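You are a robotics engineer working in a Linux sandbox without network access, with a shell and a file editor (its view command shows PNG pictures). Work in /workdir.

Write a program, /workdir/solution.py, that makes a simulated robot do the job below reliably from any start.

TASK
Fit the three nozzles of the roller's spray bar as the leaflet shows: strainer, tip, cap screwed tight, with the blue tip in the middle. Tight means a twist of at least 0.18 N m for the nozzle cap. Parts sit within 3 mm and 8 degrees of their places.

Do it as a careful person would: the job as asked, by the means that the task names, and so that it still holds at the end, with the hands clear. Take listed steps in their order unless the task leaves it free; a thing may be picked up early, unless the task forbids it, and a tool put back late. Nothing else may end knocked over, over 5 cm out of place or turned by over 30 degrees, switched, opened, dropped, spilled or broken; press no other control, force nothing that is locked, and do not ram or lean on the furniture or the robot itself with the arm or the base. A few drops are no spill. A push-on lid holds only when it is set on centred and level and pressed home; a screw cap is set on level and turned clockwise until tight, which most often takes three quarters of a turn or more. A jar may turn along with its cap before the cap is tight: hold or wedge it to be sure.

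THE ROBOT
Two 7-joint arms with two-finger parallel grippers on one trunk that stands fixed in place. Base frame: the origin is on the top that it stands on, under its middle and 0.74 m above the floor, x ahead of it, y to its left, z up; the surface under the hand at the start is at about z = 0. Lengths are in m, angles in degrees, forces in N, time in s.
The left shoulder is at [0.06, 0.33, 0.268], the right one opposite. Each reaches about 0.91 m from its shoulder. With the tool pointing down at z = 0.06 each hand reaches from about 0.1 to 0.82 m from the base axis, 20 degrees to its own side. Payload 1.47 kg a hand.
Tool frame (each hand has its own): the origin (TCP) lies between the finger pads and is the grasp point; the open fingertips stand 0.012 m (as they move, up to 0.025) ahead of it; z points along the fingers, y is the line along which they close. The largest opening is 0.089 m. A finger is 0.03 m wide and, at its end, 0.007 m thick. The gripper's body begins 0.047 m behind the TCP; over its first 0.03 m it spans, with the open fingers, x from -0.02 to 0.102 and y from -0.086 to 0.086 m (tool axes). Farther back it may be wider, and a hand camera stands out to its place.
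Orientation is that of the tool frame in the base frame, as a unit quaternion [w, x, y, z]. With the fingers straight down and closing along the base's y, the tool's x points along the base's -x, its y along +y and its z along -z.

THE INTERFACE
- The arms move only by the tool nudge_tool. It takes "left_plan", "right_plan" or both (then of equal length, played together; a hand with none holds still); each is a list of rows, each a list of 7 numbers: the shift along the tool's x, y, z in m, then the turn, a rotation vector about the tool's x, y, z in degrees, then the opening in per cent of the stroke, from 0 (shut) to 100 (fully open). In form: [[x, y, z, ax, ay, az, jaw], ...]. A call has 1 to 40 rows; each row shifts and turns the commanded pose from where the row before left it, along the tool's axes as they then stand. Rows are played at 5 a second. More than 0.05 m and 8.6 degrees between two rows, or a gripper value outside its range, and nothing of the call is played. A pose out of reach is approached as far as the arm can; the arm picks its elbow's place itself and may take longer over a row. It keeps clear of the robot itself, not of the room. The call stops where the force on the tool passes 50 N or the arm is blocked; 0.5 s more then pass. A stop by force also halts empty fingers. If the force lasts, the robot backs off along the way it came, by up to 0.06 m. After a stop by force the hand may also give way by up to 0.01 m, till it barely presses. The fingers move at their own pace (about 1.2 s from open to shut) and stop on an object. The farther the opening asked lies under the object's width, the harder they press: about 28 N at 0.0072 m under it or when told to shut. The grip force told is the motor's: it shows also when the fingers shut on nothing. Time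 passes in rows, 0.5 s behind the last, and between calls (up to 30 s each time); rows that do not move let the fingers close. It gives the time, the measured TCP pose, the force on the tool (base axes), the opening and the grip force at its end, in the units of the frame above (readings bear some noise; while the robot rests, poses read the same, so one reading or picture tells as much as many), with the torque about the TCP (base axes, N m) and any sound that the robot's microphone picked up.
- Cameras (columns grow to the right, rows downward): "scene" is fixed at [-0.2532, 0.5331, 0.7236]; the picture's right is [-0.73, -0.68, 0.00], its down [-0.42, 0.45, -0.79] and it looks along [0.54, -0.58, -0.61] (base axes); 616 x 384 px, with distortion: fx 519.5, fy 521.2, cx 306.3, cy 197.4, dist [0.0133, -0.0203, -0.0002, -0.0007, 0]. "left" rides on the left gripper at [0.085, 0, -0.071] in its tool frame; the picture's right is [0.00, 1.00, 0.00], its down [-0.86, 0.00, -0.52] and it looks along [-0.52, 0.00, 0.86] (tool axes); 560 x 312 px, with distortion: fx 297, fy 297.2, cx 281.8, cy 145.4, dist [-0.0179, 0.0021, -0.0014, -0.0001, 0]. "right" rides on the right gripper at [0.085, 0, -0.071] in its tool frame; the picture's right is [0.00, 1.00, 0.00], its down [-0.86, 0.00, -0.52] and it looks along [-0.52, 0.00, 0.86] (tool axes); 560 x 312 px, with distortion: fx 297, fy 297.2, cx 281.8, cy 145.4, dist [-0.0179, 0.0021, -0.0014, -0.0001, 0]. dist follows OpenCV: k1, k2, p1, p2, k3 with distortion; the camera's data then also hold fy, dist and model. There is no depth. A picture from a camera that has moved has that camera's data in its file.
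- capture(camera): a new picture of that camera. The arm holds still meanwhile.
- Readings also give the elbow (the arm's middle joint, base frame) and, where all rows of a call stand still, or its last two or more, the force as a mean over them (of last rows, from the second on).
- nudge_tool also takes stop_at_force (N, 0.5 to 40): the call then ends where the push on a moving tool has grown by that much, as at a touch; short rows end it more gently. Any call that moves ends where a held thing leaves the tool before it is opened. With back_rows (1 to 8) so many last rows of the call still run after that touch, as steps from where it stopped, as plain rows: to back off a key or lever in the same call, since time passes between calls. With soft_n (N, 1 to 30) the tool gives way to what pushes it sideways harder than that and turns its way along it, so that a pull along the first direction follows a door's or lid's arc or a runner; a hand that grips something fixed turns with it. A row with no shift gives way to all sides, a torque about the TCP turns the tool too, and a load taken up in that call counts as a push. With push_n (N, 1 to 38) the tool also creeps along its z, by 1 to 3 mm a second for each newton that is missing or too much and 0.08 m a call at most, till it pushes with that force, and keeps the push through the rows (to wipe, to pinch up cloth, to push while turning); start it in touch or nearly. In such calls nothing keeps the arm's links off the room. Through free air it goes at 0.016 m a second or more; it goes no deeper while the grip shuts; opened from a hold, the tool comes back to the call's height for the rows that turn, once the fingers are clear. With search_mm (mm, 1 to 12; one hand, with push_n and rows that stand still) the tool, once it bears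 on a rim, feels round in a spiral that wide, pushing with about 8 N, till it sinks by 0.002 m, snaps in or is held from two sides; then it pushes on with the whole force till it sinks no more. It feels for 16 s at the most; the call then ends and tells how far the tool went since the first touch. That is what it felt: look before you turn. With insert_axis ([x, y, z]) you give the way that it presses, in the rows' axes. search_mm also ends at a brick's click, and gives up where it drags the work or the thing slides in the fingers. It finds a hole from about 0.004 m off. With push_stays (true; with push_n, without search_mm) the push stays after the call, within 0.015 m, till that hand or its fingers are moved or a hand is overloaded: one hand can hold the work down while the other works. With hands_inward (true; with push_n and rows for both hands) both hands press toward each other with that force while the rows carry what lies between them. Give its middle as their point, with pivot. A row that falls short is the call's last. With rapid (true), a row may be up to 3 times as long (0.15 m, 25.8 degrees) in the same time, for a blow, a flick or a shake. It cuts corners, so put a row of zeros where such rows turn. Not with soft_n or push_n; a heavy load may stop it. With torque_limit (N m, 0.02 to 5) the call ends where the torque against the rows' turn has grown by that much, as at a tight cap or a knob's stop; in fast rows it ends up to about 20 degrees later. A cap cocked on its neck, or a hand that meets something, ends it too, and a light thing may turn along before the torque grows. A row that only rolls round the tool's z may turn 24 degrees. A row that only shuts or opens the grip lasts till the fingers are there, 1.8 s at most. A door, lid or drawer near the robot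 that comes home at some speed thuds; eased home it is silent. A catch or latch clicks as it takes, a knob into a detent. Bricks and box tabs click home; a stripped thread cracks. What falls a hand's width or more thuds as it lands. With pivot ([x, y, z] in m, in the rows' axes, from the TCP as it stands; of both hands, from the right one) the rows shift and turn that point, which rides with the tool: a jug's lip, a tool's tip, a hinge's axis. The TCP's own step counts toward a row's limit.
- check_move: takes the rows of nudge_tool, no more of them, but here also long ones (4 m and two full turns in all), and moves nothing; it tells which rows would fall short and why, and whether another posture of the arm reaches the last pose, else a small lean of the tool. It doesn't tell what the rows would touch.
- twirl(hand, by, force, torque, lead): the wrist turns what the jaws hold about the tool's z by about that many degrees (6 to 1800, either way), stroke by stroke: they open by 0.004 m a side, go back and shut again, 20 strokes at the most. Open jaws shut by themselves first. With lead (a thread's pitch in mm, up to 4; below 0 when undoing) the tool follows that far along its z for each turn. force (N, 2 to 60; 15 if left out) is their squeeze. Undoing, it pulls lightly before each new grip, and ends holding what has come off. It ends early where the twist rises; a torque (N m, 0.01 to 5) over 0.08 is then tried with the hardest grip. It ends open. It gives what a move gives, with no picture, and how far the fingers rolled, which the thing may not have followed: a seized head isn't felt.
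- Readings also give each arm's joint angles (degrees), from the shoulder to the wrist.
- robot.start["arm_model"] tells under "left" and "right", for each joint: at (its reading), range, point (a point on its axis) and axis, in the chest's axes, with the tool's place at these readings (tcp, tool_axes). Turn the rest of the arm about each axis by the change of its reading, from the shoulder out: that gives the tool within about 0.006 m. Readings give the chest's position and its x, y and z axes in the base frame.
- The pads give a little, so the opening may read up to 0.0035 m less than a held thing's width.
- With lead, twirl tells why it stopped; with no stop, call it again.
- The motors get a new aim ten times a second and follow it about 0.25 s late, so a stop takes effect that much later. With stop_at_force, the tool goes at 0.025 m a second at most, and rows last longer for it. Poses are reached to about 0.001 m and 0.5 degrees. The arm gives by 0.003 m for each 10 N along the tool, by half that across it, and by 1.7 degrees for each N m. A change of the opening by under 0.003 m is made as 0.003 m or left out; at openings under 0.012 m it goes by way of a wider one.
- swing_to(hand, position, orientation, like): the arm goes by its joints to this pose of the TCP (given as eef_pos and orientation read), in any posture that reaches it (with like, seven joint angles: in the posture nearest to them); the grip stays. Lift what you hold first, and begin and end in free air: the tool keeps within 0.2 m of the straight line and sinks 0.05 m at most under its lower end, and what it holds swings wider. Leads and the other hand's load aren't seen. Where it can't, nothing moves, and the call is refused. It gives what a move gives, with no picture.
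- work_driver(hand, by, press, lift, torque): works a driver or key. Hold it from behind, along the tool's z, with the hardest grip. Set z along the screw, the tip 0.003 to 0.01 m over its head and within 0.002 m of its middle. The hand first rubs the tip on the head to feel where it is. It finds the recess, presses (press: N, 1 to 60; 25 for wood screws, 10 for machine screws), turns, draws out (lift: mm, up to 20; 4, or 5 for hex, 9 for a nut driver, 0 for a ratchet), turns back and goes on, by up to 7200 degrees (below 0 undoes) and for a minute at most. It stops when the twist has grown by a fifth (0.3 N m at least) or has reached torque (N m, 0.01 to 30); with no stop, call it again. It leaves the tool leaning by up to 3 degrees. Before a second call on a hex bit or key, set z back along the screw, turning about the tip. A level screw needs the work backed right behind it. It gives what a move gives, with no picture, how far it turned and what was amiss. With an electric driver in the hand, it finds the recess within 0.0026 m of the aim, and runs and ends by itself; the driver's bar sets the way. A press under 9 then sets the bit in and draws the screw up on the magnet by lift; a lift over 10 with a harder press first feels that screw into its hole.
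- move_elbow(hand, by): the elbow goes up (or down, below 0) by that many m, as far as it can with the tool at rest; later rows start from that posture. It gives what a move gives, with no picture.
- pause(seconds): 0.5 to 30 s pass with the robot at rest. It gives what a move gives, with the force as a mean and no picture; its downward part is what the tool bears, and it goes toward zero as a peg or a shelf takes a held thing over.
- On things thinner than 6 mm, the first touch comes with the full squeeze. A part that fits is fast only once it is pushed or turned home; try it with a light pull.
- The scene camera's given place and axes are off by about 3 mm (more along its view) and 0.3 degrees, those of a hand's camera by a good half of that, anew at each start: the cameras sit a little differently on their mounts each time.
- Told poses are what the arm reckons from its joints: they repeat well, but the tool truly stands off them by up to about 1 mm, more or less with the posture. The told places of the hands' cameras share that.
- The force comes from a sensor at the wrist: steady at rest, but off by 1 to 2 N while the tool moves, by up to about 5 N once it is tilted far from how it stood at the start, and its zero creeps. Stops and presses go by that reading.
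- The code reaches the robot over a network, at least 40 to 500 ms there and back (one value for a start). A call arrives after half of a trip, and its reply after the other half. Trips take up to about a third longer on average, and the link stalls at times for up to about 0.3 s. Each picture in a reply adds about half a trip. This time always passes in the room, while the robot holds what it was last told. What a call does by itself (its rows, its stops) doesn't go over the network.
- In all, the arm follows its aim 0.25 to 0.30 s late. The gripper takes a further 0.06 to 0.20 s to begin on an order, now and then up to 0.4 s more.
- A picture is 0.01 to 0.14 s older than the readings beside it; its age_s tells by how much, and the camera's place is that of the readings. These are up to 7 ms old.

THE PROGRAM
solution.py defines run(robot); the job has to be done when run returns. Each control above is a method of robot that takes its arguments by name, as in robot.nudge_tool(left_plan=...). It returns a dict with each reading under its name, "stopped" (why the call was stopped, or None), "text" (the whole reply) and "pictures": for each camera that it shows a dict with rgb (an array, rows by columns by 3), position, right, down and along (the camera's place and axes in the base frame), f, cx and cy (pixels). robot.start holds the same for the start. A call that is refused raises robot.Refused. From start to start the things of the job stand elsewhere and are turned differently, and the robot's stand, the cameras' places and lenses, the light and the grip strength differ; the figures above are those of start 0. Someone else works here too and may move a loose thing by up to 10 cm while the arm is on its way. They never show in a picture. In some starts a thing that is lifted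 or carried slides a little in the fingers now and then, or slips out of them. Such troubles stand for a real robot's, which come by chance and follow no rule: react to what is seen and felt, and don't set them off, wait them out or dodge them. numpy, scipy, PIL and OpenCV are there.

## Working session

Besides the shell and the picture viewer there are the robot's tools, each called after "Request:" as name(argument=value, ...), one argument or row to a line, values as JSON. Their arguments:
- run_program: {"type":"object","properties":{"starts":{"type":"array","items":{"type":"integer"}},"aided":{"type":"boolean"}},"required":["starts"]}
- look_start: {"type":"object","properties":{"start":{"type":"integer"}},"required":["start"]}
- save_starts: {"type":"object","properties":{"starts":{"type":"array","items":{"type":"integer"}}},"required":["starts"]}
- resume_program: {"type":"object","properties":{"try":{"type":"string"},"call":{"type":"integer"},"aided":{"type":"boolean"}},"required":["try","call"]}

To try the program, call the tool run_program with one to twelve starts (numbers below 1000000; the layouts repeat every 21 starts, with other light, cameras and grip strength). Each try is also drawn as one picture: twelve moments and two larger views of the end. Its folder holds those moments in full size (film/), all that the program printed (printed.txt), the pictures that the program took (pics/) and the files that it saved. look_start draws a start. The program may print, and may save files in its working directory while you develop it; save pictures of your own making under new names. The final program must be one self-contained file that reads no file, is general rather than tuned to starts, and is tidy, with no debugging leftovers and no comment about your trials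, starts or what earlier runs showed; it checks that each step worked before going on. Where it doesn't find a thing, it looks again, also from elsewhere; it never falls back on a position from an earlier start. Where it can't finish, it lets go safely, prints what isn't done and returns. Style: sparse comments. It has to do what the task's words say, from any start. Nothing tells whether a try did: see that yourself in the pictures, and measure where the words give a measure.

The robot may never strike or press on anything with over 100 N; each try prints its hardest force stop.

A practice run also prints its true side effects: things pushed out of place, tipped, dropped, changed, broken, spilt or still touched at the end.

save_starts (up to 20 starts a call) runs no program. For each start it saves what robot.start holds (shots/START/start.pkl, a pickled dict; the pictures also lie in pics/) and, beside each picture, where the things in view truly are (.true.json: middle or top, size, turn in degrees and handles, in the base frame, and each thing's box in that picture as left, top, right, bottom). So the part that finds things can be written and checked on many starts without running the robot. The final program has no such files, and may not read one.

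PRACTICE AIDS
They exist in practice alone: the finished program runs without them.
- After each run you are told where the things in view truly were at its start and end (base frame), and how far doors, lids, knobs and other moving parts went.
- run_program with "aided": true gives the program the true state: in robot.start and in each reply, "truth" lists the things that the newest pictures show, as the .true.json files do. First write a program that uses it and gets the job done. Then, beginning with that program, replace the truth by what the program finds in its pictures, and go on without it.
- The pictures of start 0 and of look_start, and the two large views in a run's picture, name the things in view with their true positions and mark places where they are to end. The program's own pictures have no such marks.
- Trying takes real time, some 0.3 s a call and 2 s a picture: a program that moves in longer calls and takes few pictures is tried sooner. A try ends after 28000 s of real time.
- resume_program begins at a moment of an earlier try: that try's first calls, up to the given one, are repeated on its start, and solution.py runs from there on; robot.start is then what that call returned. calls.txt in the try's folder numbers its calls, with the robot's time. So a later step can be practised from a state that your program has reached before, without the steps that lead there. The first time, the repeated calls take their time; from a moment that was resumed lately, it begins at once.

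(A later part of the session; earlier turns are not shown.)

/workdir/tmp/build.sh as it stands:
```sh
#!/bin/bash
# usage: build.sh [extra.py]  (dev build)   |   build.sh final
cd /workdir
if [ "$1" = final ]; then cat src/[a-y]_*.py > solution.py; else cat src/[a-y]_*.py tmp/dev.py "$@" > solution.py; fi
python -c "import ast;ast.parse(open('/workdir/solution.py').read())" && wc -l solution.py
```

```bash
cd /workdir; tmp/build.sh final; cp solution.py tmp/final_v3.py; md5sum solution.py; python -m pyflakes solution.py 2>&1 | head; sed -n 1,530p solution.py
```

```text
1619 solution.py
e907d60cceed83ec717a85f987d65029  solution.py
python3.13: No module named pyflakes
"""Fits strainers, tips and caps to the three nozzles of the spray bar."""
from dataclasses import dataclass, field
from functools import lru_cache
from itertools import product

import cv2
import numpy as np
from numpy.linalg import inv, norm
from scipy.ndimage import map_coordinates
from scipy.optimize import least_squares
from scipy.spatial.transform import Rotation


class Trouble(Exception):
    """A step did not work."""


class Refusal(Trouble):
    """The robot declined a call, and nothing moved."""


# ---------------------------------------------------------------- geometry

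def pose(position=(0, 0, 0), turn=np.eye(3)):
    frame = np.eye(4)
    frame[:3, :3], frame[:3, 3] = turn, position
    return frame


def shift(x=0.0, y=0.0, z=0.0):
    return pose((x, y, z))


def spin(axis, degrees):
    i, j = {"x": (1, 2), "y": (2, 0), "z": (0, 1)}[axis]
    frame = np.eye(4)
    frame[i, i] = frame[j, j] = np.cos(np.radians(degrees))
    frame[j, i] = np.sin(np.radians(degrees))
    frame[i, j] = -frame[j, i]
    return frame


def flat(x, y, yaw):
    return shift(x, y) @ spin("z", yaw)


def apply(frames, points):
    return np.asarray(points) @ frames[..., :3, :3].swapaxes(-1, -2) + frames[..., None, :3, 3]


def heading(vector):
    return np.degrees(np.arctan2(vector[1], vector[0]))


def wrap(degrees, period=360):
    return (degrees + period / 2) % period - period / 2


def gap(a, b):
    """Distance and angle between two poses."""
    cosine = (np.sum(a[:3, :3] * b[:3, :3]) - 1) / 2
    return norm(a[:3, 3] - b[:3, 3]), np.degrees(np.arccos(np.clip(cosine, -1, 1)))


def circle(radius, height, count=24):
    angles = np.linspace(0, 2 * np.pi, count, endpoint=False)
    return np.stack([radius * np.cos(angles), radius * np.sin(angles), np.full(count, height)], 1)


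DOWN = spin("y", 180)
CORNERS = np.array(list(product((-1, 1), repeat=3)))


@dataclass
class Block:
    """A box, its upright edges grown by a radius."""
    frame: np.ndarray
    half: tuple
    radius: float = 0.0

    def moved(self, frame):
        return Block(frame @ self.frame, self.half, self.radius)

    def corners(self, margin=0.0):
        rounding = circle(self.radius, 0, 12 if self.radius else 1)
        return apply(self.frame, (CORNERS[:, None] * np.add(self.half, margin) + rounding).reshape(-1, 3))

    def skin(self, pitch):
        axes = [np.linspace(-h, h, int(np.ceil(2 * h / pitch)) + 1) for h in self.half]
        points = np.array(list(product(*axes)))
        return apply(self.frame, points[np.isclose(abs(points), self.half).any(1)])

    def distance(self, points):
        x, y, z = np.moveaxis(abs((points - self.frame[:3, 3]) @ self.frame[:3, :3]) - self.half, -1, 0)
        side = np.hypot(x.clip(0), y.clip(0)) + np.maximum(x, y).clip(None, 0) - self.radius
        return np.hypot(side.clip(0), z.clip(0)) + np.maximum(side, z).clip(None, 0)


def box(x, y, z, radius=0.0):
    spans = np.array([x, y, z], float)
    return Block(pose(spans.mean(1)), tuple(np.ptp(spans, axis=1) / 2), radius)


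def around(middle, half):
    return middle - half, middle + half


# ---------------------------------------------------------------- the things

# Bar frame: origin on the bench under the middle nozzle, x toward the leaflet, y along the bar.
NOZZLES = (-0.115, 0.0, 0.115)
RIM, BORE, BORE_HEIGHT = 0.092, 0.0076, 0.0915
CLAMPS = (-0.171, 0.171)
RACK_X, RACK_Y, RACK_PITCH, RACK_FLOOR = -0.1165, 0.236, 0.055, 0.004
RACK_WEBS = (-0.31, -0.263, -0.209, -0.16, 0.16, 0.209, 0.263, 0.31)
COLOURED = [box(around(0, 0.026), around(y, 0.013), (0, 0.066)) for y in CLAMPS]
COLOURED += [box(around(0, 0.048), around(y, 0.016), (0, 0.008)) for y in CLAMPS]
COLOURED += [box(around(0, 0.017), y, (0.025, 0.056)) for y in ((-0.218, -0.2), (0.2, 0.216))]
COLOURED += [box(around(0, 0.01), (0.216, 0.246), (0.03, 0.05))]
PIPE = shift(z=0.042) @ spin("x", -90)
BAR = COLOURED + [box((0, 0), (0, 0), around(0, 0.2), 0.013).moved(PIPE)]
BAR += [box((0, 0), (0, 0), around(y, 0.015), 0.017).moved(PIPE) for y in NOZZLES]
BAR += [box(around(0, 0.027), around(y, 0.01), (0.036, 0.048)) for y in NOZZLES]
NECKS = [box((0, 0), (y, y), (0.05, RIM), 0.013) for y in NOZZLES]
RACKS = [box(around(RACK_X, 0.0175), around(y, 0.078), (0, top)) for y, top in ((-RACK_Y, 0.010), (RACK_Y, 0.016))]
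RACK_FEET = [box(around(RACK_X, 0.0175), around(y, 0.096), (0, RACK_FLOOR)) for y in (-RACK_Y, RACK_Y)]
# The wall with its posts, the stores along it, the lamp overhead and the benches to either side.
KEEP_OUT = [box((0.41, 2), (-2, 2), (0, 2)), box((0.26, 2), (-2, 2), (0, 0.24)), box((-0.05, 2), (-2, 2), (1.2, 2)),
            box((-0.4, 2), (-2, -0.85), (0, 0.35)), box((-0.4, 2), (0.85, 2), (0, 0.35))]

# Leaflet frame: origin at the middle of its lower edge, from which it leans back along x.
LEAN = 27
LEAFLET = box((0, 0.002), around(0, 0.21), (0, 0.305)).moved(spin("y", LEAN))

# Marks to find the furniture by: colour, height, weight and places.
BAR_MARKS = [
    ("green", 0.055, 2.0, list(product((-0.018, -0.006, 0.006, 0.018), CLAMPS))),
    ("green", 0.055, -2.0, [*product((-0.055, 0.055), CLAMPS), *product((0,), (-0.225, -0.115, 0.115, 0.225))]),
    ("dark", 0.085, 1.0, list(product((0,), NOZZLES))),
    ("dark", 0.045, 1.0, list(product((-0.018, 0.018), NOZZLES))),
    ("dark", 0.045, -2.0, list(product((-0.018, 0, 0.018), (-0.0575, 0.0575)))),
    ("pale", 0.010, 1.0, list(product(around(RACK_X, 0.011), RACK_WEBS))),
    ("pale", 0.010, -1.0, list(product(around(RACK_X, 0.028), RACK_WEBS))),
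]
LEAFLET_MARKS = [
    ("pale", 0.0, 2.0, list(product((0.008,), np.linspace(-0.2, 0.2, 11)))),
    ("pale", 0.0, -2.0, list(product((-0.008,), np.linspace(-0.2, 0.2, 11)))),
] + [("pale", z, weight, list(product((z * np.tan(np.radians(LEAN)),), (-y, y))))
     for z in (0.01, 0.05, 0.1) for weight, y in ((0.5, 0.202), (-0.5, 0.218))]


def turned(*rings):
    """Convex pieces of a turned part from rings in mm: height, radius, colouring up to the next."""
    return [(np.vstack([circle(r0, z0), circle(r1, z1)]) / 1000, shade)
            for (z0, r0, shade), (z1, r1, _) in zip(rings, rings[1:]) if shade is not None]


@dataclass(eq=False)
class Kind:
    """A sort of part. Its frame lies in its foot, z along its axis, a cap's wings along x."""
    name: str
    colour: str
    pieces: list
    height: float
    radius: float
    entry: float     # the height of its foot just before it can touch the nozzle
    seat: float      # the height of its foot once it is set on
    play: float      # how far over its seat it may be let go
    rests: tuple     # the tilts at which it comes to rest
    holds: tuple     # where it is gripped to fit it: height, width
    spares: tuple    # where else it can be gripped
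    mouth: tuple = ()  # its open end: height, a radius on the rim, a radius inside
    winged: bool = False

    def __post_init__(self):
        self.points = np.vstack([points for points, _ in self.pieces])

    def gape(self, width):
        """An opening that clears the part, held at this width."""
        return round(max(width, 2 * self.radius) + 0.011, 3)


STRAINER = Kind(
    "strainer", "green",
    turned((0, 5.8, 1), (1, 6.6, 1), (4.8, 6.6, None), (4.8, 6.3, 0), (20.8, 6.3, None), (20.8, 7.2, 1),
           (28, 7.2, None), (28, 10.5, 1), (31, 10.5, None), (31.1, 5, 0.7), (31.2, 5, None)),
    height=0.031, radius=0.0105, entry=0.094, seat=0.0645, play=0.012, rests=(0, 82, 180),
    holds=((0.0295, 0.021),), spares=((0.012, 0.013), (0.005, 0.013)), mouth=(0.031, 0.008, 0.0025))
RED, BLUE = (Kind(
    f"{colour} tip", colour,
    turned((0, 4.2, 1), (6, 4.5, None), (6, 10.5, 1), (8.7, 10.5, None), (8.7, 6.5, 1), (19.5, 6.5, 1), (21, 5, None),
           (21.1, 2.2, 0), (21.2, 2.2, None)),
    height=0.021, radius=0.0105, entry=0.0975, seat=0.0895, play=0.003, rests=(0, 42, 110, 180),
    holds=((0.0155, 0.013),), spares=((0.0074, 0.021),)) for colour in ("red", "blue"))
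CAP = Kind(
    "cap", "yellow",
    turned((-0.1, 12, 0.7), (0, 12, None), (0, 16.5, 1), (18.5, 16.5, None), (18.6, 7, 0), (18.7, 7, None))
    + [(box(around(0, 0.023), around(0, 0.0025), (0.001, 0.0165)).corners(), 1)],
    height=0.0185, radius=0.0165, entry=0.098, seat=0.0868, play=0.0025, rests=(0, 90, 180),
    holds=((0.009, 0.033), (0.014, 0.033)), spares=((0.009, 0.046),), mouth=(0, 0.0148, 0.0105), winged=True)
STEPS = ((STRAINER,) * 3, (RED, BLUE, RED), (CAP,) * 3)


@dataclass(eq=False)
class Part:
    kind: Kind
    frame: np.ndarray
    score: float = 0.0
    detail: float = 0.0
    due: float = 0.0  # for a part that creeps, the time at which it gets to this place

    @property
    def middle(self):
        return self.frame[:3, 3] + self.frame[:3, 2] * self.kind.height / 2

    @property
    def tilt(self):
        return np.degrees(np.arccos(self.frame[2, 2].clip(-1, 1)))

    def moved(self, frame):
        return Part(self.kind, frame @ self.frame, self.score, self.detail)

    def points(self):
        return apply(self.frame, self.kind.points)

    def blocks(self):
        body = box((0, 0), (0, 0), (0, self.kind.height), self.kind.radius)
        wings = [box(around(0, 0.023), around(0, 0.0025), (0, self.kind.height))] * self.kind.winged
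        return [block.moved(self.frame) for block in [body] + wings]


def resting(kind, tilt, roll=0.0):
    """A part that rests on the level zero, its middle over the origin."""
    part = Part(kind, spin("y", tilt) @ spin("z", roll) @ shift(z=-kind.height / 2))
    return part.moved(shift(z=-part.points()[:, 2].min()))


# ---------------------------------------------------------------- seeing

def ramp(values, low, high):
    return np.clip((values - low) / (high - low), 0, 1)


class View:
    """A picture, with its camera and its colours told apart."""

    def __init__(self, picture):
        self.rgb = np.asarray(picture["rgb"])
        axes = np.array([picture["right"], picture["down"], picture["along"]]).T
        self.camera = pose(picture["position"], Rotation.from_matrix(axes).as_matrix())
        self.focal = np.array([picture["f"], picture.get("fy", picture["f"])])
        self.centre = np.array([picture["cx"], picture["cy"]])
        self.tool, self.opening = None, STROKE
        self.lens = np.array(picture.get("dist", np.zeros(5)), float)
        r, g, b = cv2.split(cv2.GaussianBlur(self.rgb.astype(np.float32), (0, 0), 0.6))
        top = np.maximum(np.maximum(r, g), b) + 10
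        usual = np.percentile(top, 60)
        self.light = np.log((r + g + b) / 3 + 6)
        relative = self.light - cv2.GaussianBlur(self.light, (0, 0), 20)
        tint = (top - 10 - np.minimum(np.minimum(r, g), b)) / top
        sallow = (3 * g - 2 * r - b) / top
        self.maps = {
            "green": ramp((g - np.maximum(r, b)) / top, 0.05, 0.25),
            "red": ramp((r - g - abs(g - b)) / top, 0.15, 0.45),
            "blue": ramp((b - np.maximum(r, g)) / top, 0.13, 0.33),
            "yellow": ramp((g - b - 0.5 * abs(r - g)) / np.clip(top, 0.7 * usual, 1.2 * usual), 0.21, 0.38),
            "dark": ramp(-relative, 0.1, 0.6) * ramp(r - b, 25, 5),
            "grey": ramp(tint, 0.8 * np.median(tint), 0.5 * np.median(tint)),
            "pale": ramp(tint, 0.28, 0.14) * ramp(relative, -0.15, 0.15),
            "glare": np.maximum(ramp(top / usual, 1.1, 1.25) * ramp(tint, 0.5, 0.4),
                                ramp(top / usual, 0.75, 0.95) * ramp(sallow - np.median(sallow), 0.04, 0.1)),
        }

    def project(self, points):
        local = (points - self.camera[:3, 3]) @ self.camera[:3, :3]
        x, y = np.moveaxis(local[..., :2] / local[..., 2:].clip(1e-3), -1, 0).clip(-3, 3)
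        k1, k2, p1, p2, k3 = self.lens
        r2 = (x * x + y * y).clip(None, 1.6)
        scale = 1 + r2 * (k1 + r2 * (k2 + r2 * k3))
        bent = (x * scale + 2 * p1 * x * y + p2 * (r2 + 2 * x * x), y * scale + 2 * p2 * x * y + p1 * (r2 + 2 * y * y))
        return np.stack(bent, -1) * self.focal + self.centre

    def sample(self, image, points, mode="constant"):
        pixels = self.project(points)
        return map_coordinates(image, [pixels[..., 1], pixels[..., 0]], order=1, mode=mode)

    def on_level(self, pixel, height):
        matrix = np.array([[self.focal[0], 0, self.centre[0]], [0, self.focal[1], self.centre[1]], [0, 0, 1]])
        ideal = cv2.undistortPoints(np.array([[pixel]], float), matrix, self.lens)[0, 0]
        ray = self.camera[:3, :3] @ [*ideal, 1]
        return self.camera[:3, 3] + ray * (height - self.camera[2, 3]) / min(ray[2], -1e-3)

    def cover(self, blocks, margin):
        """Which pixels show none of the blocks."""
        clear = np.ones(self.light.shape, np.float32)
        for block in blocks:
            outline = cv2.convexHull(np.rint(self.project(block.corners(margin))).astype(np.int32))
            cv2.fillConvexPoly(clear, outline, 0)
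        return clear

    def past_fingers(self):
        return self.cover([block.moved(self.tool) for block in fingers(self.opening)], 0.0005)

    def scale(self, point):
        """Pixels to the metre at a point."""
        return self.focal[0] / max((point - self.camera[:3, 3]) @ self.camera[:3, 2], 0.02)

    def detail(self, point):
        """Pixels to the metre along the bench, the worst way."""
        ray = self.camera[:3, 3] - point
        return self.focal[0] * ray[2] / (ray @ ray)


def locate(views, marks, frame, x_span, y_span, yaw_span, pitch=0.005, reach=0.36):
    """The pose on the bench, within spans in a frame, at which the marks match the views best."""
    pad = int(reach / pitch)
    xs, ys = (np.arange(low - pad * pitch, high + pad * pitch, pitch) for low, high in (x_span, y_span))
    size = (len(xs) - 2 * pad, len(ys) - 2 * pad)
    plans = {}
    for colour, height in {mark[:2] for mark in marks}:
        grid = apply(frame, np.stack(np.broadcast_arrays(xs[:, None], ys, height), -1))
        plan = sum(view.sample(view.maps[colour], grid) for view in views)
        plans[colour, height] = cv2.GaussianBlur(plan, (0, 0), 1.2)
    guesses = []
    for yaw in np.arange(*yaw_span, 1.5):
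        total = np.zeros(size)
        for colour, height, weight, places in marks:
            for i, j in pad + np.rint(np.array(places) @ spin("z", yaw)[:2, :2].T / pitch).astype(int):
                total += weight / len(places) * plans[colour, height][i:i + size[0], j:j + size[1]]
        i, j = np.unravel_index(total.argmax(), size)
        guesses.append((total[i, j], xs[pad + i], ys[pad + j], yaw))
    score, x, y, yaw = max(guesses)
    return frame @ flat(x, y, yaw), score


def find_bore(view, guess):
    """The middle of a bare nozzle's black bore near a guess, or None."""
    middle = np.array([*guess[:2], BORE_HEIGHT])
    for span, pitch in ((0.014, 0.0007), (0.0008, 0.0001)):
        steps = np.arange(-span, span + pitch / 2, pitch)
        middles = middle + list(product(steps, steps, [0]))
        inner, outer = (view.sample(view.light, middles[:, None] + circle(BORE + step, 0, 48), "nearest")
                        for step in (-0.001, 0.001))
        contrast = np.tanh((outer - inner) / 0.6).mean(1)
        middle = middles[contrast.argmax()]
    return middle if contrast.max() > 0.35 else None


class Patch:
    """The piece of a picture round a part, in which its drawn shape is held against its colour."""

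    def __init__(self, view, colour, clear, place):
        clear = np.maximum(clear, colour > 0.3)
        self.view, self.scale = view, view.scale(place)
        half = int(0.045 * self.scale) + 3
        middle = np.rint(view.project(place)).astype(int)
        self.corner, self.size = middle - half, 2 * half + 1
        crop = np.hstack([np.eye(2), -self.corner[:, None]])
        self.seen, self.clear, self.glare = (cv2.warpAffine(image, crop, (self.size,) * 2)
                                             for image in (colour, clear, view.maps["glare"] * (1 - colour)))
        self.brush = cv2.getStructuringElement(cv2.MORPH_ELLIPSE, (2 * int(0.004 * self.scale + 1) + 1,) * 2)

    def draw(self, part):
        fine = 4 if self.size < 120 else 2
        canvas = np.zeros((self.size * fine,) * 2, np.uint8)
        points = (self.view.project(part.points()) - self.corner + 0.5) * fine - 0.5
        cuts = np.cumsum([len(piece) for piece, _ in part.kind.pieces])[:-1]
        pixels = np.split(np.rint(points * 16).astype(np.int32), cuts)
        facing = np.sign((self.view.camera[:3, 3] - part.middle) @ part.frame[:3, 2])
        for index in np.argsort([facing * piece[:, 2].mean() for piece, _ in part.kind.pieces]):
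            cv2.fillConvexPoly(canvas, cv2.convexHull(pixels[index]), 255 * part.kind.pieces[index][1], cv2.LINE_8, 4)
        return cv2.resize(canvas, (self.size,) * 2, interpolation=cv2.INTER_AREA).astype(np.float32) / 255

    def telling(self, part):
        """How much each pixel counts; glare may whiten the top of a tip or cap."""
        return self.clear if part.kind is STRAINER else self.clear * (1 - 0.85 * self.glare)

    def shown(self, part):
        """The share of the part that nothing hides."""
        shape = self.draw(part)
        return float((shape * self.clear).sum() / (shape.sum() + 1e-6))

    def score(self, part):
        """The overlap of shape and colour."""
        shape = self.draw(part)
        near = cv2.dilate(shape, self.brush) * self.telling(part)
        return float((np.minimum(shape, self.seen) * near).sum() / ((np.maximum(shape, self.seen) * near).sum() + 1))

    def hollow(self, part):
        """From -1 to 1, whether a part's mouth looks darker than its rim; 0 if it faces away."""
        height, *radii = part.kind.mouth
        sight = apply(inv(part.frame), [self.view.camera[:3, 3]])[0] - (0, 0, height)
        rim, inside = (self.view.sample(self.view.light, apply(part.frame, circle(radius, height)), "nearest")
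                       for radius in radii)
        facing = np.sign(height - part.kind.height / 2) * sight[2] / norm(sight)
        return (2 * ramp(np.median(rim - inside), 0.08, 0.3) - 1) * ramp(facing, 0.2, 0.5)

    def belief(self, part):
        """The score, weighed by what speaks for this way of resting."""
        belief = self.score(part) + (0.04 + 0.3 * (1 - self.shown(part)) if part.tilt < 5 else 0)
        if part.kind.mouth:
            belief += 0.15 * self.hollow(part)
        if part.kind is STRAINER:
            mesh = apply(part.frame, [(0, 0, z) for z in np.linspace(0.005, 0.02, 6)])
            metal = sum(self.view.sample(self.view.maps[name], mesh, "nearest") for name in ("grey", "green", "dark"))
            belief -= 0.2 * (1 - metal.clip(0, 1).mean())
        return belief

    def slide(self, part):
        """The part, moved level to where its shape matches best and still covers the middle of the patch."""
        shape = self.draw(part)
        stencil = shape - 0.5 * (cv2.dilate(shape, self.brush) - shape)
        votes = cv2.filter2D((2 * self.seen - 1) * self.telling(part), -1, stencil, borderType=cv2.BORDER_CONSTANT)
        covering = cv2.dilate((shape[::-1, ::-1] > 0.3).astype(np.uint8), None)
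        move = np.array(cv2.minMaxLoc(votes, covering)[3]) - self.size // 2
        return part.moved(pose(self.view.on_level(self.view.project(part.middle) + move, part.middle[2]) - part.middle))

    def fit(self, part, leeway, axes=np.eye(3)):
        """Adjust a part's pose by about the leeway: m along the axes, then degrees about them."""
        pivot, leeway = pose(part.middle, axes), np.array(leeway, float)
        free = np.flatnonzero(leeway)
        steps = np.repeat([0.6 / self.scale, 4.0], 3)[free]
        weights = (cv2.dilate(self.draw(part), self.brush, iterations=2) > 0) * self.telling(part)

        def posed(values):
            motion = np.zeros(6)
            motion[free] = values * steps
            turn = Rotation.from_rotvec(motion[3:], degrees=True).as_matrix()
            return part.moved(pivot @ pose(motion[:3], turn) @ inv(pivot))

        def misses(values):
            difference = cv2.GaussianBlur((self.draw(posed(values)) - self.seen) * weights, (0, 0), 1.0)
            return np.concatenate([difference.ravel(), values * steps / leeway[free]])

        values = np.zeros(len(free))
        for _ in range(12):
            slopes = np.stack([misses(values + unit) - misses(values - unit) for unit in np.eye(len(free))], 1) / 2
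            move = np.linalg.lstsq(slopes, -misses(values), rcond=None)[0]
            values += move / max(1, abs(move).max() / 4)
            if abs(move).max() < 0.05:
                break
        result = posed(values)
        result.score = self.score(result)
        return result


def refit(view, part, leeway, axes=np.eye(3), hidden=()):
    """A part's pose, adjusted to a hand's picture; as it was if the picture cannot show it."""
    patch = Patch(view, view.maps[part.kind.colour], view.past_fingers() * view.cover(hidden, 0.001), part.middle)
    return patch.fit(part, leeway, axes) if patch.shown(part) > 0.4 else part


def seen_on(view, part):
    """A part on a nozzle, at the height and turn that a picture shows."""
    axes = spin("z", heading(view.tool[:, 0]))[:3, :3]
    return refit(view, part, (0, 0.002, 0.005, 0, 0, 40 * part.kind.winged), axes)


def sits(part):
    return part.score > 0.4 and part.frame[2, 3] < part.kind.seat + 0.004


def floor_under(part, bar):
    """The height on which a part stands at its place: the bench, a rack, its foot or the floor of a hole."""
    x, y, _ = apply(inv(bar), [part.middle])[0]
    for rack, foot in zip(RACKS, RACK_FEET):
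        if rack.distance(np.array([x, y, 0.002])) < 0:
            hole = wrap(abs(y) - RACK_Y, RACK_PITCH)
            return RACK_FLOOR if np.hypot(x - RACK_X, hole) < 0.008 and part.tilt < 10 else 2 * rack.half[2]
        if foot.distance(np.array([x, y, 0.002])) < 0.002:
            return RACK_FLOOR
    return 0.0


def fit_loose(patch, kind, pixel, bar):
    """The way of resting that best explains a patch of a kind's colour."""
    guesses = []
    for tilt in kind.rests:
        level = tilt % 180 == 0
        yaws = (range(0, 180, 20) if kind.winged else [0]) if level else range(0, 360, 20)
        parts = [resting(kind, tilt, roll).moved(spin("z", yaw))
                 for yaw, roll in product(yaws, (0, 50, 90, 130) if kind.winged and not level else [0])]
        parts = [patch.slide(part.moved(shift(*patch.view.on_level(pixel, part.middle[2])[:2]))) for part in parts]
        guesses.append(max(((patch.belief(part), part) for part in parts), key=lambda guess: guess[0]))
    fits = []
    for (belief, part), floor in product(guesses, (0.0, RACK_FLOOR, *(2 * rack.half[2] for rack in RACKS))):
        middle = patch.view.on_level(patch.view.project(part.middle), part.middle[2] + floor)
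        raised = part.moved(pose(middle - part.middle))
        if belief > max(0.35, max(guess[0] for guess in guesses) - 0.2) and floor in (0, floor_under(raised, bar)):
            fit = patch.fit(raised, (0.01, 0.01, 0, 0, 0, 40 * (kind.winged or 5 < part.tilt < 175)))
            fits.append((patch.belief(fit) - 0.1 * (floor_under(fit, bar) != floor), fit))
    return max(fits, key=lambda fit: fit[0])[1] if fits else None


def find_loose(view, clear, plain, bar, kinds):
    """The parts of these kinds on the bench, given which pixels are clear and which hold nothing of like colour."""
    found = []
    for kind in kinds:
        colour = view.maps[kind.colour] * plain
        left = (colour > 0.5).astype(np.uint8)
        for _ in range(12):
            _, labels, stats, _ = cv2.connectedComponentsWithStats(left)
            if len(stats) < 2 or stats[1:, 4].max() < 12:
                break
            blob = labels == 1 + stats[1:, 4].argmax()
            depth = cv2.distanceTransform(blob.astype(np.uint8), cv2.DIST_L2, 3)
            pixel = np.array(cv2.minMaxLoc(depth)[3], float)
            place = view.on_level(pixel, kind.height / 2)
            x, y, _ = apply(inv(bar), [place])[0]
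            size = blob.sum() / (np.pi * (kind.radius * view.scale(place)) ** 2)
            part = None
            if -0.48 < x < 0.26 and abs(y) < 0.75 and 0.25 < size < 6:
                patch = Patch(view, colour, clear, place)
                part = fit_loose(patch, kind, pixel, bar)
            if (part and part.score > 0.55 and patch.shown(part) > 0.6
                    and all(norm(part.middle - known.middle) > 0.015 for known in found)):
                part.detail = view.detail(part.middle) * patch.shown(part) ** 2
                found.append(part)
                left *= view.cover(part.blocks(), 0.001).astype(np.uint8)
            else:
                left[blob] = 0
    return found


# ---------------------------------------------------------------- the robot's body

# Balls that cover the right arm while it stands straight up: link, place from its foot, radius.
BALLS = np.array([
    (0, 0, 0, 0.025, 0.06), (0, 0, 0, 0.075, 0.055), (0, 0, 0, 0.125, 0.055),
    (1, 0, 0, 0.175, 0.055), (1, 0, -0.012, 0.225, 0.056), (1, 0, -0.015, 0.268, 0.056),
```

```bash
cd /workdir; sed -n 531,1100p solution.py
```

```text
    (2, 0, 0.03, 0.268, 0.052), (2, 0, 0.075, 0.268, 0.055), (2, 0, 0.08, 0.32, 0.048), (2, 0, 0.07, 0.372, 0.055),
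    (2, 0, 0.01, 0.378, 0.052), (3, 0, 0, 0.435, 0.05), (3, 0.005, 0.008, 0.49, 0.052), (3, 0.045, 0.015, 0.555, 0.054),
    (4, 0.0525, -0.06, 0.561, 0.054), (4, 0.02, -0.072, 0.615, 0.05), (4, -0.02, -0.06, 0.665, 0.054),
    (4, -0.025, 0, 0.67, 0.05), (5, -0.025, 0, 0.73, 0.048), (5, -0.025, -0.005, 0.785, 0.048),
    (5, -0.025, -0.045, 0.835, 0.048), (5, -0.025, -0.06, 0.9035, 0.046),
    (6, -0.025, 0.005, 0.9035, 0.048), (6, -0.063, 0, 0.905, 0.047), (6, -0.101, 0, 0.885, 0.044),
    (6, -0.101, 0, 0.93, 0.044), (7, -0.101, 0, 0.98, 0.05)])
LINKS = BALLS[:, 0].astype(int)
HAND_BALLS = np.array([(0, 0, -0.11, 0.07), (0, -0.04, -0.03, 0.06), (0, 0.04, -0.03, 0.06), (0.08, 0, -0.085, 0.04)])
POST = [box((0, 0), (0, 0), (0, 0.09), 0.05), box((-0.10, 0.072), (-0.028, 0.028), (0.07, 0.118)),
        box((0, 0), (0, 0), (0, 0.85), 0.024).moved(shift(-0.01, 0, 0.1) @ spin("y", -14.5)),
        box((-0.24, -0.03), (-0.09, 0.09), (0.72, 1.05))]
STROKE = 0.089
ASIDE = np.array([(turn, -12, 0, 35, 0, 45, 0) for turn in (-90, -115, -70, -140)], float)
LENS = pose((0.085, 0, -0.071), spin("y", -31.2)[:3, :3])


def reach(opening):
    """How far the fingertips stand ahead of the TCP."""
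    return np.sqrt(0.055 ** 2 - (opening / 2 - 0.009) ** 2) - 0.0295


def fingers(opening):
    tip, inner = reach(opening), opening / 2
    blocks = []
    for side in (-1, 1):
        for width, thick, z in ((0.0155, 0.007, (tip - 0.012, tip)), (0.0155, 0.014, (tip - 0.075, tip - 0.009))):
            blocks.append(box(around(0, width), sorted((side * inner, side * (inner + thick))), z))
    return blocks


@lru_cache(maxsize=None)
def hand_points(opening):
    blocks = [box((-0.024, 0.029), around(0, 0.053), (-0.09, -0.045)),
              box(around(0, 0.037), around(0, 0.051), (-0.155, -0.09)),
              box((-0.058, -0.037), around(0, 0.018), (-0.12, -0.08)),
              box(around(0, 0.013), around(0, 0.014), (-0.026, 0)).moved(LENS),
              box((-0.07, -0.01), around(0, 0.005), (-0.022, -0.012)).moved(LENS)]
    knuckles = [(x, side * (opening / 2 + 0.014 + 0.037 * k), reach(opening) - 0.042 - 0.026 * k - dz)
                for x in (-0.008, 0.008) for side in (-1, 1) for k in (0.25, 0.5, 0.75, 1) for dz in (0, 0.015)]
    return np.vstack([b.skin(0.009) for b in fingers(opening)] + [b.skin(0.016) for b in blocks] + [knuckles])


class Chain:
    """The kinematics of one arm."""

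    def __init__(self, model, chest):
        self.at, self.limits = np.array(model["at"]), np.array(model["range"])
        self.points = apply(chest, model["point"])
        self.axes = np.array(model["axis"]) @ chest[:3, :3].T
        self.axes /= norm(self.axes, axis=1, keepdims=True)
        self.tcp = chest @ pose(model["tcp"], Rotation.from_matrix(np.array(model["tool_axes"]).T).as_matrix())
        self.foot = self.points[0] * (1, 1, 0)
        self.sense = np.sign(self.axes[0, 2])
        back = inv(self.links(np.zeros((1, 7)))[0])[LINKS]
        self.ball_places = apply(back, (BALLS[:, 1:4] * (1, self.sense, 1) + self.foot)[:, None])

    def links(self, postures):
        angles = np.radians(postures - self.at)
        steps = np.tile(np.eye(4), (len(angles), 7, 1, 1))
        turns = Rotation.from_rotvec((angles[..., None] * self.axes).reshape(-1, 3)).as_matrix()
        steps[..., :3, :3] = turns.reshape(-1, 7, 3, 3)
        steps[..., :3, 3] = self.points - np.einsum("njab,jb->nja", steps[..., :3, :3], self.points)
        frames = [np.tile(np.eye(4), (len(angles), 1, 1))]
        for joint in range(7):
            frames.append(frames[-1] @ steps[:, joint])
        return np.stack(frames, 1)

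    def tools(self, postures):
        return self.links(np.atleast_2d(postures))[:, 7] @ self.tcp

    def balls(self, postures):
        return apply(self.links(np.atleast_2d(postures))[:, LINKS], self.ball_places)[:, :, 0]

    def seeds(self, goals, swivel=0.0):
        wrists = apply(goals, [(0, 0, -0.25)])[:, 0] - self.foot
        postures = np.tile([0, 0, swivel, 120, 0, 60, 0.0], (len(goals), 1))
        postures[:, 0] = self.sense * heading(wrists.T) - 0.5 * swivel
        rest = inv(self.tools(postures)) @ goals
        postures[:, 6] = self.sense * heading((rest[:, 0, 0] + rest[:, 1, 1], rest[:, 1, 0] - rest[:, 0, 1]))
        return postures

    def solve(self, goals, postures, rounds=25):
        """Postures for the goals, the third joint kept, and which of them are within reach."""
        postures = np.array(np.broadcast_to(postures, (len(goals), 7)), float)
        free = [0, 1, 3, 4, 5, 6]
        for _ in range(rounds):
            links = self.links(postures)
            tools = links[:, 7] @ self.tcp
            turn = Rotation.from_matrix(goals[:, :3, :3] @ tools[:, :3, :3].swapaxes(1, 2)).as_rotvec()
            miss = np.hstack([goals[:, :3, 3] - tools[:, :3, 3], 0.25 * turn])
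            if abs(miss).max() < 1e-4:
                break
            points = apply(links[:, :7], self.points[:, None])[:, :, 0]
            axes = np.einsum("njab,jb->nja", links[:, :7, :3, :3], self.axes)
            slopes = np.concatenate([np.cross(axes, tools[:, None, :3, 3] - points), 0.25 * axes], 2)[:, free]
            step = np.linalg.solve(slopes @ slopes.swapaxes(1, 2) + 1e-4 * np.eye(6), slopes @ miss[..., None])[..., 0]
            postures[:, free] += np.degrees(step) / np.maximum(1, abs(step).max(1, keepdims=True) / 0.4)
        within = ((postures > self.limits[:, 0] + 6) & (postures < self.limits[:, 1] - 6)).all(1)
        return postures, within & (norm(miss, axis=1) < 1e-3)


# ---------------------------------------------------------------- moving

def twin(part, parts, within=0.03):
    """The nearest of the parts that may be the same one, or None."""
    near = [other for other in parts if other.kind is part.kind and norm(other.middle - part.middle) < within]
    return min(near, key=lambda other: norm(other.middle - part.middle), default=None)


@dataclass
class Room:
    """What is known to stand on the bench."""
    bar: np.ndarray = None
    leaflet: np.ndarray = None
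    loose: list = field(default_factory=list)
    fitted: list = field(default_factory=lambda: [[], [], []])

    def furniture(self, but=()):
        """The bar with what is fitted to it, but for the nozzles named, and the leaflet."""
        blocks = [block.moved(self.bar) for block in BAR] + [LEAFLET.moved(self.leaflet)]
        for index, (neck, parts) in enumerate(zip(NECKS, self.fitted)):
            if index not in but:
                blocks += [neck.moved(self.bar)] + [block for part in parts for block in part.blocks()]
        return blocks

    def blocks(self, but=()):
        blocks = POST + self.furniture(but) + [block.moved(self.bar) for block in RACKS + RACK_FEET + KEEP_OUT]
        return blocks + [block for part in self.loose if part not in but for block in part.blocks()]

    def wanted(self):
        return [step[index] for index, parts in enumerate(self.fitted) for step in STEPS[len(parts):]]

    def note(self, view):
        """Bring the loose parts up to date with a picture."""
        coloured = [block.moved(self.bar) for block in COLOURED] + [LEAFLET.moved(self.leaflet)]
        plain = view.cover(coloured + [block for part in sum(self.fitted, []) for block in part.blocks()], 0.003)
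        clear = plain * view.past_fingers() * view.cover(self.furniture(), 0.001)
        found = find_loose(view, clear, plain, self.bar, dict.fromkeys(self.wanted()))
        kept = []
        for part in self.loose:
            points, again = part.points(), twin(part, found)
            enough = min(0.7 * part.detail, 700)
            gone = (view.detail(part.middle) > enough and view.sample(clear, points).mean() > 0.7
                    and view.sample(view.maps[part.kind.colour], (points + part.middle) / 2).mean() < 0.1)
            if not (gone or again and again.detail > enough):
                kept.append(part)
        self.loose = kept + [part for part in found if not twin(part, kept)]

    def follow(self, part, view, within):
        """A part as a new picture shows it, or None; a cap seen edge-on keeps the top that it had."""
        self.note(view)
        seen = twin(part, self.loose, within)
        if seen and seen.kind is CAP and seen.frame[:, 2] @ part.frame[:, 2] < -0.5:
            ray = seen.middle - view.camera[:3, 3]
            if abs(ray @ seen.frame[:3, 2]) < 0.35 * norm(ray):
                seen.frame = seen.frame @ shift(z=CAP.height) @ spin("x", 180)
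        return seen

    def latest(self, part):
        return twin(part, self.loose, 0.12) or part

    def way_out(self, part):
        """The step away from the bar after which a part can be lifted past it."""
        away = self.bar[:3, 0] * np.sign(apply(inv(self.bar), [part.middle])[0, 0])
        trail = np.vstack([part.points() + (0, 0, z) for z in np.arange(0.005, 0.09, 0.005)])
        for step in np.arange(0, 0.04, 0.003):
            if min(block.distance(trail + step * away).min() for block in self.furniture()) > 0.004:
                break
        return pose(step * away)

    def distance(self, points, but=(), care=0.05):
        """For clouds of points, how far each point is from the nearest thing, up to a limit."""
        least = np.minimum(points[..., 2] + 0.002, care)
        middles = points.mean(1)
        spreads = norm(points - middles[:, None], axis=2).max(1)
        for block in self.blocks(but):
            near = block.distance(middles) < spreads + care
            if near.any():
                least[near] = np.minimum(least[near], block.distance(points[near]))
        return least


def between(points, balls, radii):
    squares = (points ** 2).sum(-1)[..., None] + (balls ** 2).sum(-1)[..., None, :]
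    return np.sqrt((squares - 2 * points @ balls.swapaxes(-1, -2)).clip(0)) - radii


class Arm:
    """One arm: its readings, its camera and its moves."""

    def __init__(self, robot, name, readings, room):
        self.robot, self.name, self.readings, self.room = robot, name, readings, room
        chest = pose(readings["chest position"], np.array(readings["chest axes"]).T)
        self.chain = Chain(robot.start["arm_model"][name], chest)
        self.mount = (inv(self.tool) @ View(robot.start["pictures"][name]).camera)[:3, 3]
        self.jaws = STROKE
        self.load = None
        self.other = None
        self.rest = self.joints

    def reading(self, key):
        return np.array(self.readings[f"{self.name}_{key}"])

    @property
    def tool(self):
        return pose(self.reading("eef_pos"), Rotation.from_quat(np.roll(self.reading("orientation"), -1)).as_matrix())

    @property
    def joints(self):
        return self.reading("joint angles")

    @property
    def opening(self):
        return round(float(self.reading("gripper_width").clip(0, STROKE)), 3)

    @property
    def clock(self):
        return self.readings["clock"]

    def call(self, control, **arguments):
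        try:
            reply = getattr(self.robot, control)(**arguments)
        except self.robot.Refused as refusal:
            raise Refusal(f"{control} was refused: {refusal}") from None
        self.readings.update(reply)
        return reply["stopped"]

    def look(self):
        self.call("pause", seconds=0.5)
        view = View(self.robot.capture(camera=self.name)["pictures"][self.name])
        view.tool, view.opening = self.tool, self.opening
        view.camera[:3, 3] = apply(self.tool, [self.mount])[0]
        return view

    def rows(self, goal, pace=0.03, turn=8.0):
        step = inv(self.tool) @ goal
        rotation = Rotation.from_matrix(step[:3, :3]).as_rotvec(degrees=True)
        count = int(np.clip(np.ceil(max(norm(step[:3, 3]) / pace, norm(rotation) / turn)), 1, 38))
        shifts = Rotation.from_rotvec(-np.arange(count)[:, None] * rotation / count, degrees=True).apply(step[:3, 3])
        return [[*(part / count), *(rotation / count), 100 * self.jaws / STROKE] for part in shifts]

    def roll(self, degrees):
        return [[0, 0, 0, 0, 0, degrees, 100 * self.jaws / STROKE]]

    def still(self):
        return self.roll(0)

    def play(self, rows, **options):
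        return self.call("nudge_tool", **{f"{self.name}_plan": np.array(rows, float).tolist()}, **options)

    def set_jaws(self, opening):
        self.jaws = float(np.clip(opening, 0, STROKE))
        self.play(self.still())

    def expect(self, goal, stopped=None):
        distance, angle = gap(self.tool, goal)
        if stopped or distance > 0.005 or angle > 2:
            raise Trouble(f"the {self.name} hand did not get to its place: {stopped or 'it fell short'}")

    def glide(self, goal, pace=0.03, turn=8.0):
        """Go straight to a pose through free air."""
        self.expect(goal, self.play(self.rows(goal, pace, turn)))

    def feel(self, goal, force, pace):
        """Go toward a pose; whether the tool met something on the way."""
        return bool(self.play(self.rows(goal, pace), stop_at_force=force))

    def retreat(self, goal):
        if self.play(self.rows(goal, 0.015)):
            self.glide(goal, 0.015)

    def holds(self):
        return self.opening > self.jaws + 0.003

    def clearance(self, postures, opening, load=None, but=()):
        """How near the arm comes to the room, to the other arm at rest and to itself."""
        points = hand_points(opening) if load is None else np.vstack([hand_points(opening), load.points()])
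        hand = apply(self.chain.tools(postures), points)
        balls, radii = self.chain.balls(postures), BALLS[:, 4]
        outer, trunk, wrist = LINKS >= 3, LINKS <= 2, LINKS >= 5
        other = self.other.chain
        others = np.vstack([other.balls(self.other.rest)[0], apply(other.tools(self.other.rest)[0], HAND_BALLS[:, :3])])
        other_radii = np.concatenate([radii, HAND_BALLS[:, 3]])
        gaps = [self.room.distance(hand, but),
                self.room.distance(balls[:, outer], but, 0.12) - radii[outer],
                between(hand[:, ::3], others, other_radii).min(2) - 0.005,
                between(balls, others, other_radii).min(2) - radii - 0.005,
                between(hand[:, ::3], balls[:, trunk], radii[trunk]).min(2) - 0.005,
                between(balls[:, wrist], balls[:, trunk], radii[trunk]).min(2) - radii[wrist] + 0.005]
        return np.hstack(gaps).min(1)

    def rate(self, paths, opening, but, swivel):
        """For paths of poses, the first of them in free air: the posture to begin in, and a cost."""
        paths = np.asarray(paths)
        costs = np.zeros(len(paths))
        first = postures = self.chain.seeds(paths[:, 0], swivel)
        for index in range(paths.shape[1]):
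            live = np.flatnonzero(np.isfinite(costs))
            if not len(live):
                break
            before, postures = postures, postures.copy()
            postures[live], reached = self.chain.solve(paths[live, index], before[live])
            costs[live[~reached]] = np.inf
            live = live[reached]
            if index == 0:
                first = postures
            if len(live):
                load, margin = (None, 0.003) if index else (self.load, 0.012)
                spare = self.clearance(postures[live], opening, load, but) - margin
                strain = ramp(abs(postures[live, 6]), 110, 170) + ramp(abs(postures[live, 4]), 80, 150)
                strain += ramp(postures[live, 3], 168, 176) + ramp(postures[live, 3], 45, 15)
                costs[live] += np.where(spare < 0, np.inf, ramp(spare, 0.015, 0) ** 2 + 0.5 * strain)
        effort = abs(first - self.joints).max(1) / 400
        return first, costs + effort + abs(swivel) / 40

    def detours(self, ends):
        """Postures to pass through: raised ones first, then ever freer ones."""
        for rise, out in ((0.06, 0), (0.14, 0), (0.08, 0.07), (0.14, -0.08)):
            tools = self.chain.tools(ends)
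            outward = (tools[:, :3, 3] - self.chain.foot) * (1, 1, 0)
            tools[:, :3, 3] += out * outward / norm(outward, axis=1, keepdims=True) + (0, 0, rise)
            postures, reached = self.chain.solve(tools, ends)
            yield from postures[reached]
        chance = np.random.default_rng(0)
        for spread in np.linspace(0, 1.5, 120):
            posture = ends[0] + chance.uniform(-0.1, 1.1) * (ends[1] - ends[0])
            posture[1:6] += chance.uniform(0.2, 1) * (np.array([-20, 0, 90, 0, 100]) - posture[1:6])
            posture += spread * chance.normal(0, (40, 20, 10, 25, 10, 20, 40))
            yield posture.clip(*(self.chain.limits + (12, -12)).T)

    def route(self, end):
        """Postures that lead round everything to a posture, or None."""
        ends = np.array([self.chain.solve(self.tool[None], self.joints)[0][0], end])
        places = self.chain.tools(ends)[:, :3, 3]
        spare = self.clearance(ends, self.opening, self.load) - 0.004

        def clear(postures):
            away = norm(self.chain.tools(postures)[:, None, :3, 3] - places, axis=2)
            need = (spare + 0.15 * (away - 0.02).clip(0)).min(1).clip(None, 0.025)
            return (self.clearance(postures, self.opening, self.load) >= need).all()

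        def free(a, b):
            return clear(np.linspace(a, b, 7)) and clear(np.linspace(a, b, int(abs(b - a).max() / 2) + 4))

        def attach(ways, posture):
            for way in sorted(ways, key=lambda way: norm(way[-1] - posture) + 20 * len(way))[:3]:
                if free(way[-1], posture):
                    ways.append(way + [posture])
                    return ways[-1]
            return None

        if free(*ends):
            return list(ends)
        outward, backward = [[ends[0]]], [[ends[1]]]
        for posture in self.detours(ends):
            there, back = attach(outward, posture), attach(backward, posture)
            if there and back:
                return there + back[-2::-1]
        return None

    def swing(self, start, end, goal):
        """Follow a line of postures, in pieces straight enough for the robot to keep to it."""
        tcp = self.chain.tools(np.linspace(start, end, 15))[:, :3, 3]
        bulge = norm(tcp - np.linspace(tcp[0], tcp[-1], 15), axis=1).max()
        if bulge < 0.14 and tcp[:, 2].min() > tcp[[0, -1], 2].min() - 0.03:
            turn = np.roll(Rotation.from_matrix(goal[:3, :3]).as_quat(), 1)
            try:
                return self.expect(goal, self.call("swing_to", hand=self.name, position=goal[:3, 3].tolist(),
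                                                   orientation=turn.tolist(), like=end.tolist()))
            except Refusal:
                if abs(end - start).max() < 15:
                    return self.glide(goal)
        half = (start + end) / 2
        self.swing(start, half, self.chain.tools(half)[0])
        self.swing(half, end, goal)

    def travel(self, posture, goal=None):
        """Go to a posture; whether there was a free way."""
        way = self.route(posture)
        if way is None:
            return False
        goals = self.chain.tools(np.array(way[1:]))
        if goal is not None:
            goals[-1] = goal
        for leg in zip(way, way[1:], goals):
            self.swing(*leg)
        return True

    def park(self):
        for posture in ASIDE[self.clearance(ASIDE, STROKE) > 0.04]:
            if abs(self.joints - posture).max() < 8 or self.travel(posture):
                self.rest = posture
                return
        raise Trouble(f"the {self.name} arm has no free way back")


class Arms:
    """Both arms, of which one works while the other stands aside."""

    def __init__(self, robot, room):
        readings = dict(robot.start)
        left, right = self.both = [Arm(robot, name, readings, room) for name in ("left", "right")]
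        left.other, right.other = right, left
        self.active = left

    def options(self, paths, costs, openings, but, arms):
        order = np.argsort(costs)
        for swivels, batch in product(((0,), (-35, 35), (-70, 70)), np.array_split(order, len(order) // 200 + 1)):
            options = []
            for arm, swivel, opening in product(arms, swivels, np.unique(openings[batch])):
                some = batch[openings[batch] == opening]
                postures, extra = arm.rate(paths[some], opening, but, swivel)
                totals = costs[some] + extra + 0.4 * (arm is not self.active)
                options += [(total, arm, *option) for total, *option in zip(totals, some, postures) if total < np.inf]
            yield from sorted(options, key=lambda option: option[0])[:5]

    def approach(self, paths, costs, openings, but=(), arms=None):
        """Bring a hand to the beginning of the best path; the index of that path, or None."""
        if not len(paths):
            return None
        paths, (costs, openings, _) = np.array(paths), np.broadcast_arrays(costs, openings, np.zeros(len(paths)))
        for _, arm, index, posture in self.options(paths, costs, openings, but, arms or self.both):
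            if arm is not self.active:
                self.active.park()
                self.active = arm
            opening = arm.jaws if arm.load else openings[index]
            if opening < arm.jaws - 0.001:
                arm.set_jaws(opening)
            if arm.travel(posture, paths[index, 0]):
                if opening > arm.jaws + 0.001:
                    arm.set_jaws(opening)
                return index
        return None

    def look_from(self, tools, costs, arms=None):
        found = self.approach(np.array(tools)[:, None], costs, STROKE, arms=arms) is not None
        return self.active.look() if found else None


# ---------------------------------------------------------------- grasps

SQUEEZE, STEEPEST = 0.008, 62


@dataclass
class Grasp:
    tool: np.ndarray
    width: float
    cost: float
    narrowest: float  # the least width that the part may offer as it settles between the pads


def above(tool, distance=0.07):
    """A pose drawn back from another, between upward and the way the fingers came."""
    back = (0, 0, 1) - tool[:3, 2]
    return pose(distance * back / norm(back)) @ tool


def grasp_pose(frame, hold, yaw, lean=0, across=0.0, depth=0.005):
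    """Where the tool stands to close across a frame's axis, the fingertips a depth past the hold."""
    height, width = hold
    return frame @ shift(z=height) @ spin("z", yaw) @ DOWN @ spin("y", lean) @ shift(across, 0, depth - reach(width))


def width_between_pads(part, tool, width):
    x, y, z = apply(inv(tool), part.points()).T
    return 2 * abs(y[(abs(x) < 0.017) & (z < reach(width) + 0.0012)]).max(initial=0)


def lowest_fingertip(tool, width):
    return apply(tool, list(product((-0.0155, 0.0155), (0,), (reach(width),))))[:, 2].min()


def resting_pitches(load):
    """The pitches of the tool at which a held part stands as it would at rest."""
    x, _, z = load.frame[:3, 2]
    for tilt, sign in product(load.kind.rests, (-1, 1)):
        cosine = np.cos(np.radians(tilt)) / max(np.hypot(x, z), 1e-6)
        pitch = wrap(sign * np.degrees(np.arccos(np.clip(cosine, -1, 1))) - heading((-z, -x)))
        if abs(cosine) < 1.005 and abs(pitch) <= STEEPEST and (sign > 0 or tilt % 180):
            yield pitch


def setting(load, width, pitch):
    """A cost that favours an upright part, and the tool's pose to set a held part down over the origin."""
    tool = DOWN @ spin("y", pitch)
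    part = load.moved(tool)
    tool = shift(*-part.middle[:2], -part.points()[:, 2].min()) @ tool
    room = lowest_fingertip(tool, width)
    rest = min(part.kind.rests, key=lambda rest: abs(rest - part.tilt))
    cost = rest / 10 + abs(rest - part.tilt) / 5 + abs(pitch) / 60 - 300 * min(room, 0.004) + 6 * (room < 0.001)
    return cost, shift(z=max(0.001 - room, 0)) @ tool


def fitting_grasps(part):
    """Grasps along the axis of a part that points upward."""
    ways = product(enumerate(part.kind.holds), range(0, 360, 15), (0, -0.004, 0.004, -0.008, 0.008), (0.005, 0.003))
    for (rank, hold), yaw, across, depth in ways:
        tool = grasp_pose(part.frame, hold, yaw, 0, across, depth)
        if part.tilt < 50 and abs(width_between_pads(part, tool, hold[1]) - hold[1]) < 0.001:
            skew = part.kind.winged * abs(wrap(yaw, 90))
            yield Grasp(tool, hold[1], 0.4 * rank + 100 * abs(across) - 150 * depth + skew / 60, hold[1])


def shifting_grasps(part):
    """Grasps with which a part can be set down elsewhere, and more upright if it is not."""
    holds = part.kind.holds + part.kind.spares
    offsets = list(product((0, -0.011, -0.006, 0.006, 0.011), (0.005, 0.003)))
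    level = abs(part.frame[2, 2]) > 0.999
    slimmest = min(part.kind.height, *(width for _, width in holds))
    yaws = range(0, 360, 15) if level else heading(part.frame[2]) + np.array([0, 180])
    for yaw, lean in product(yaws, range(-180, 180, 10 if level else 2)):
        pitch = Part(part.kind, part.frame @ spin("z", yaw) @ spin("y", lean)).tilt
        for (rank, hold), (across, depth) in product(enumerate(holds), offsets if pitch <= STEEPEST else ()):
            tool = grasp_pose(part.frame, hold, yaw, lean, across, depth)
            room, width = lowest_fingertip(tool, hold[1]), width_between_pads(part, tool, hold[1])
            if room > 0.0012 and (abs(width - hold[1]) < 0.001 or part.kind.winged and not level and width < hold[1]):
                load = part.moved(inv(tool))
                cost = min((setting(load, hold[1], rest)[0] for rest in resting_pitches(load)), default=np.inf)
                if cost < max(part.tilt / 10 - 1.5, 1.5):
                    cost += pitch / 60 + 0.3 * rank + 50 * abs(across) - 150 * depth - 300 * min(room, 0.004)
                    yield Grasp(tool, hold[1], cost, hold[1] if part.tilt < 50 else min(hold[1], slimmest))
    for yaw, lean, (across, depth) in product(range(0, 360, 15), range(-60, 61, 15), offsets):
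        width = round(2 * abs((part.points() - part.middle) @ spin("z", yaw)[:3, 1]).max(), 3)
        tool = grasp_pose(pose(part.middle), (0, width), yaw, lean, across, depth)
        if lowest_fingertip(tool, width) > 0.002:
            cost = part.tilt / 10 + abs(lean) / 60 + 20 * width + 50 * abs(across) - 150 * depth
            yield Grasp(tool, width, cost, min(width, slimmest))


def behind(part, course, skew, lean, side, aside):
    """Where the tool stands to push a part on a course with the lower tip of its open, leaning fingers."""
    tip = shift(0, aside * np.cos(np.radians(skew)), 0.0025 + 0.007 * np.sin(np.radians(lean)))
    tip = flat(*part.middle[:2], course) @ tip @ spin("z", skew) @ spin("y", -lean)
    tool = tip @ shift(STROKE / 2, 0, reach(STROKE)) @ spin("z", side) @ DOWN
    steps = np.outer(np.arange(0, 0.05, 0.002), -spin("z", course)[:3, 0])
    points = hand_points(STROKE)
    points = apply(tool, points[points[:, 2] > -0.02]) + steps[:, None]
    clear = np.min([block.distance(points) for block in part.blocks()], axis=(0, 2)) > 0.002
    return pose(steps[clear.argmax()]) @ tool


def shoves(part, room):
    """Paths that push a part to where a hand has more room, with their costs."""
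    furniture, things = room.furniture(), room.blocks([part])
    column = np.array([(*part.middle[:2], z) for z in (0.02, 0.04, 0.06, 0.08)])
    probes = np.array([grasp_pose(shift(*part.middle[:2]), (0.009, 0.02), yaw, lean)
                       for yaw, lean in product(range(0, 360, 30), (-15, 0, 15))])
    ways = list(product(range(-90, 91, 30), (20, 35, 45, 54), (-90, 90), (0, -0.009, 0.009)))

    def free(tools, opening):
        return room.distance(apply(tools, hand_points(opening)), [part], 0.004).min(1) > 0.003

    def freedom(step):
        space = np.min([block.distance(column + step) for block in furniture], axis=0).clip(None, 0.04).mean()
        return 100 * space + 4 * np.sqrt(free(pose(step) @ probes, part.kind.gape(0)).mean())

    before = freedom(np.zeros(3))
    for course in range(0, 360, 15):
        along = spin("z", course)[:3, 0]
        starts = np.array([behind(part, course, *way) for way in ways])
        for length in (0.012, 0.024, 0.036, 0.048, 0.06, 0.075):
            if min(block.distance(part.points() + length * along).min() for block in things) < 0:
                break
            gain, push = freedom(length * along) - before, (length + 0.004) * along
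            for index in np.flatnonzero(gain > 0.2 and free(pose(push) @ starts, STROKE)):
                (skew, _, _, aside), start = ways[index], starts[index]
                path = [start @ shift(z=z) for z in (-0.07, -0.03, 0)] + [pose(push / 2) @ start, pose(push) @ start]
                yield path, abs(skew) / 120 + 30 * abs(aside) + 5 * length - gain
```

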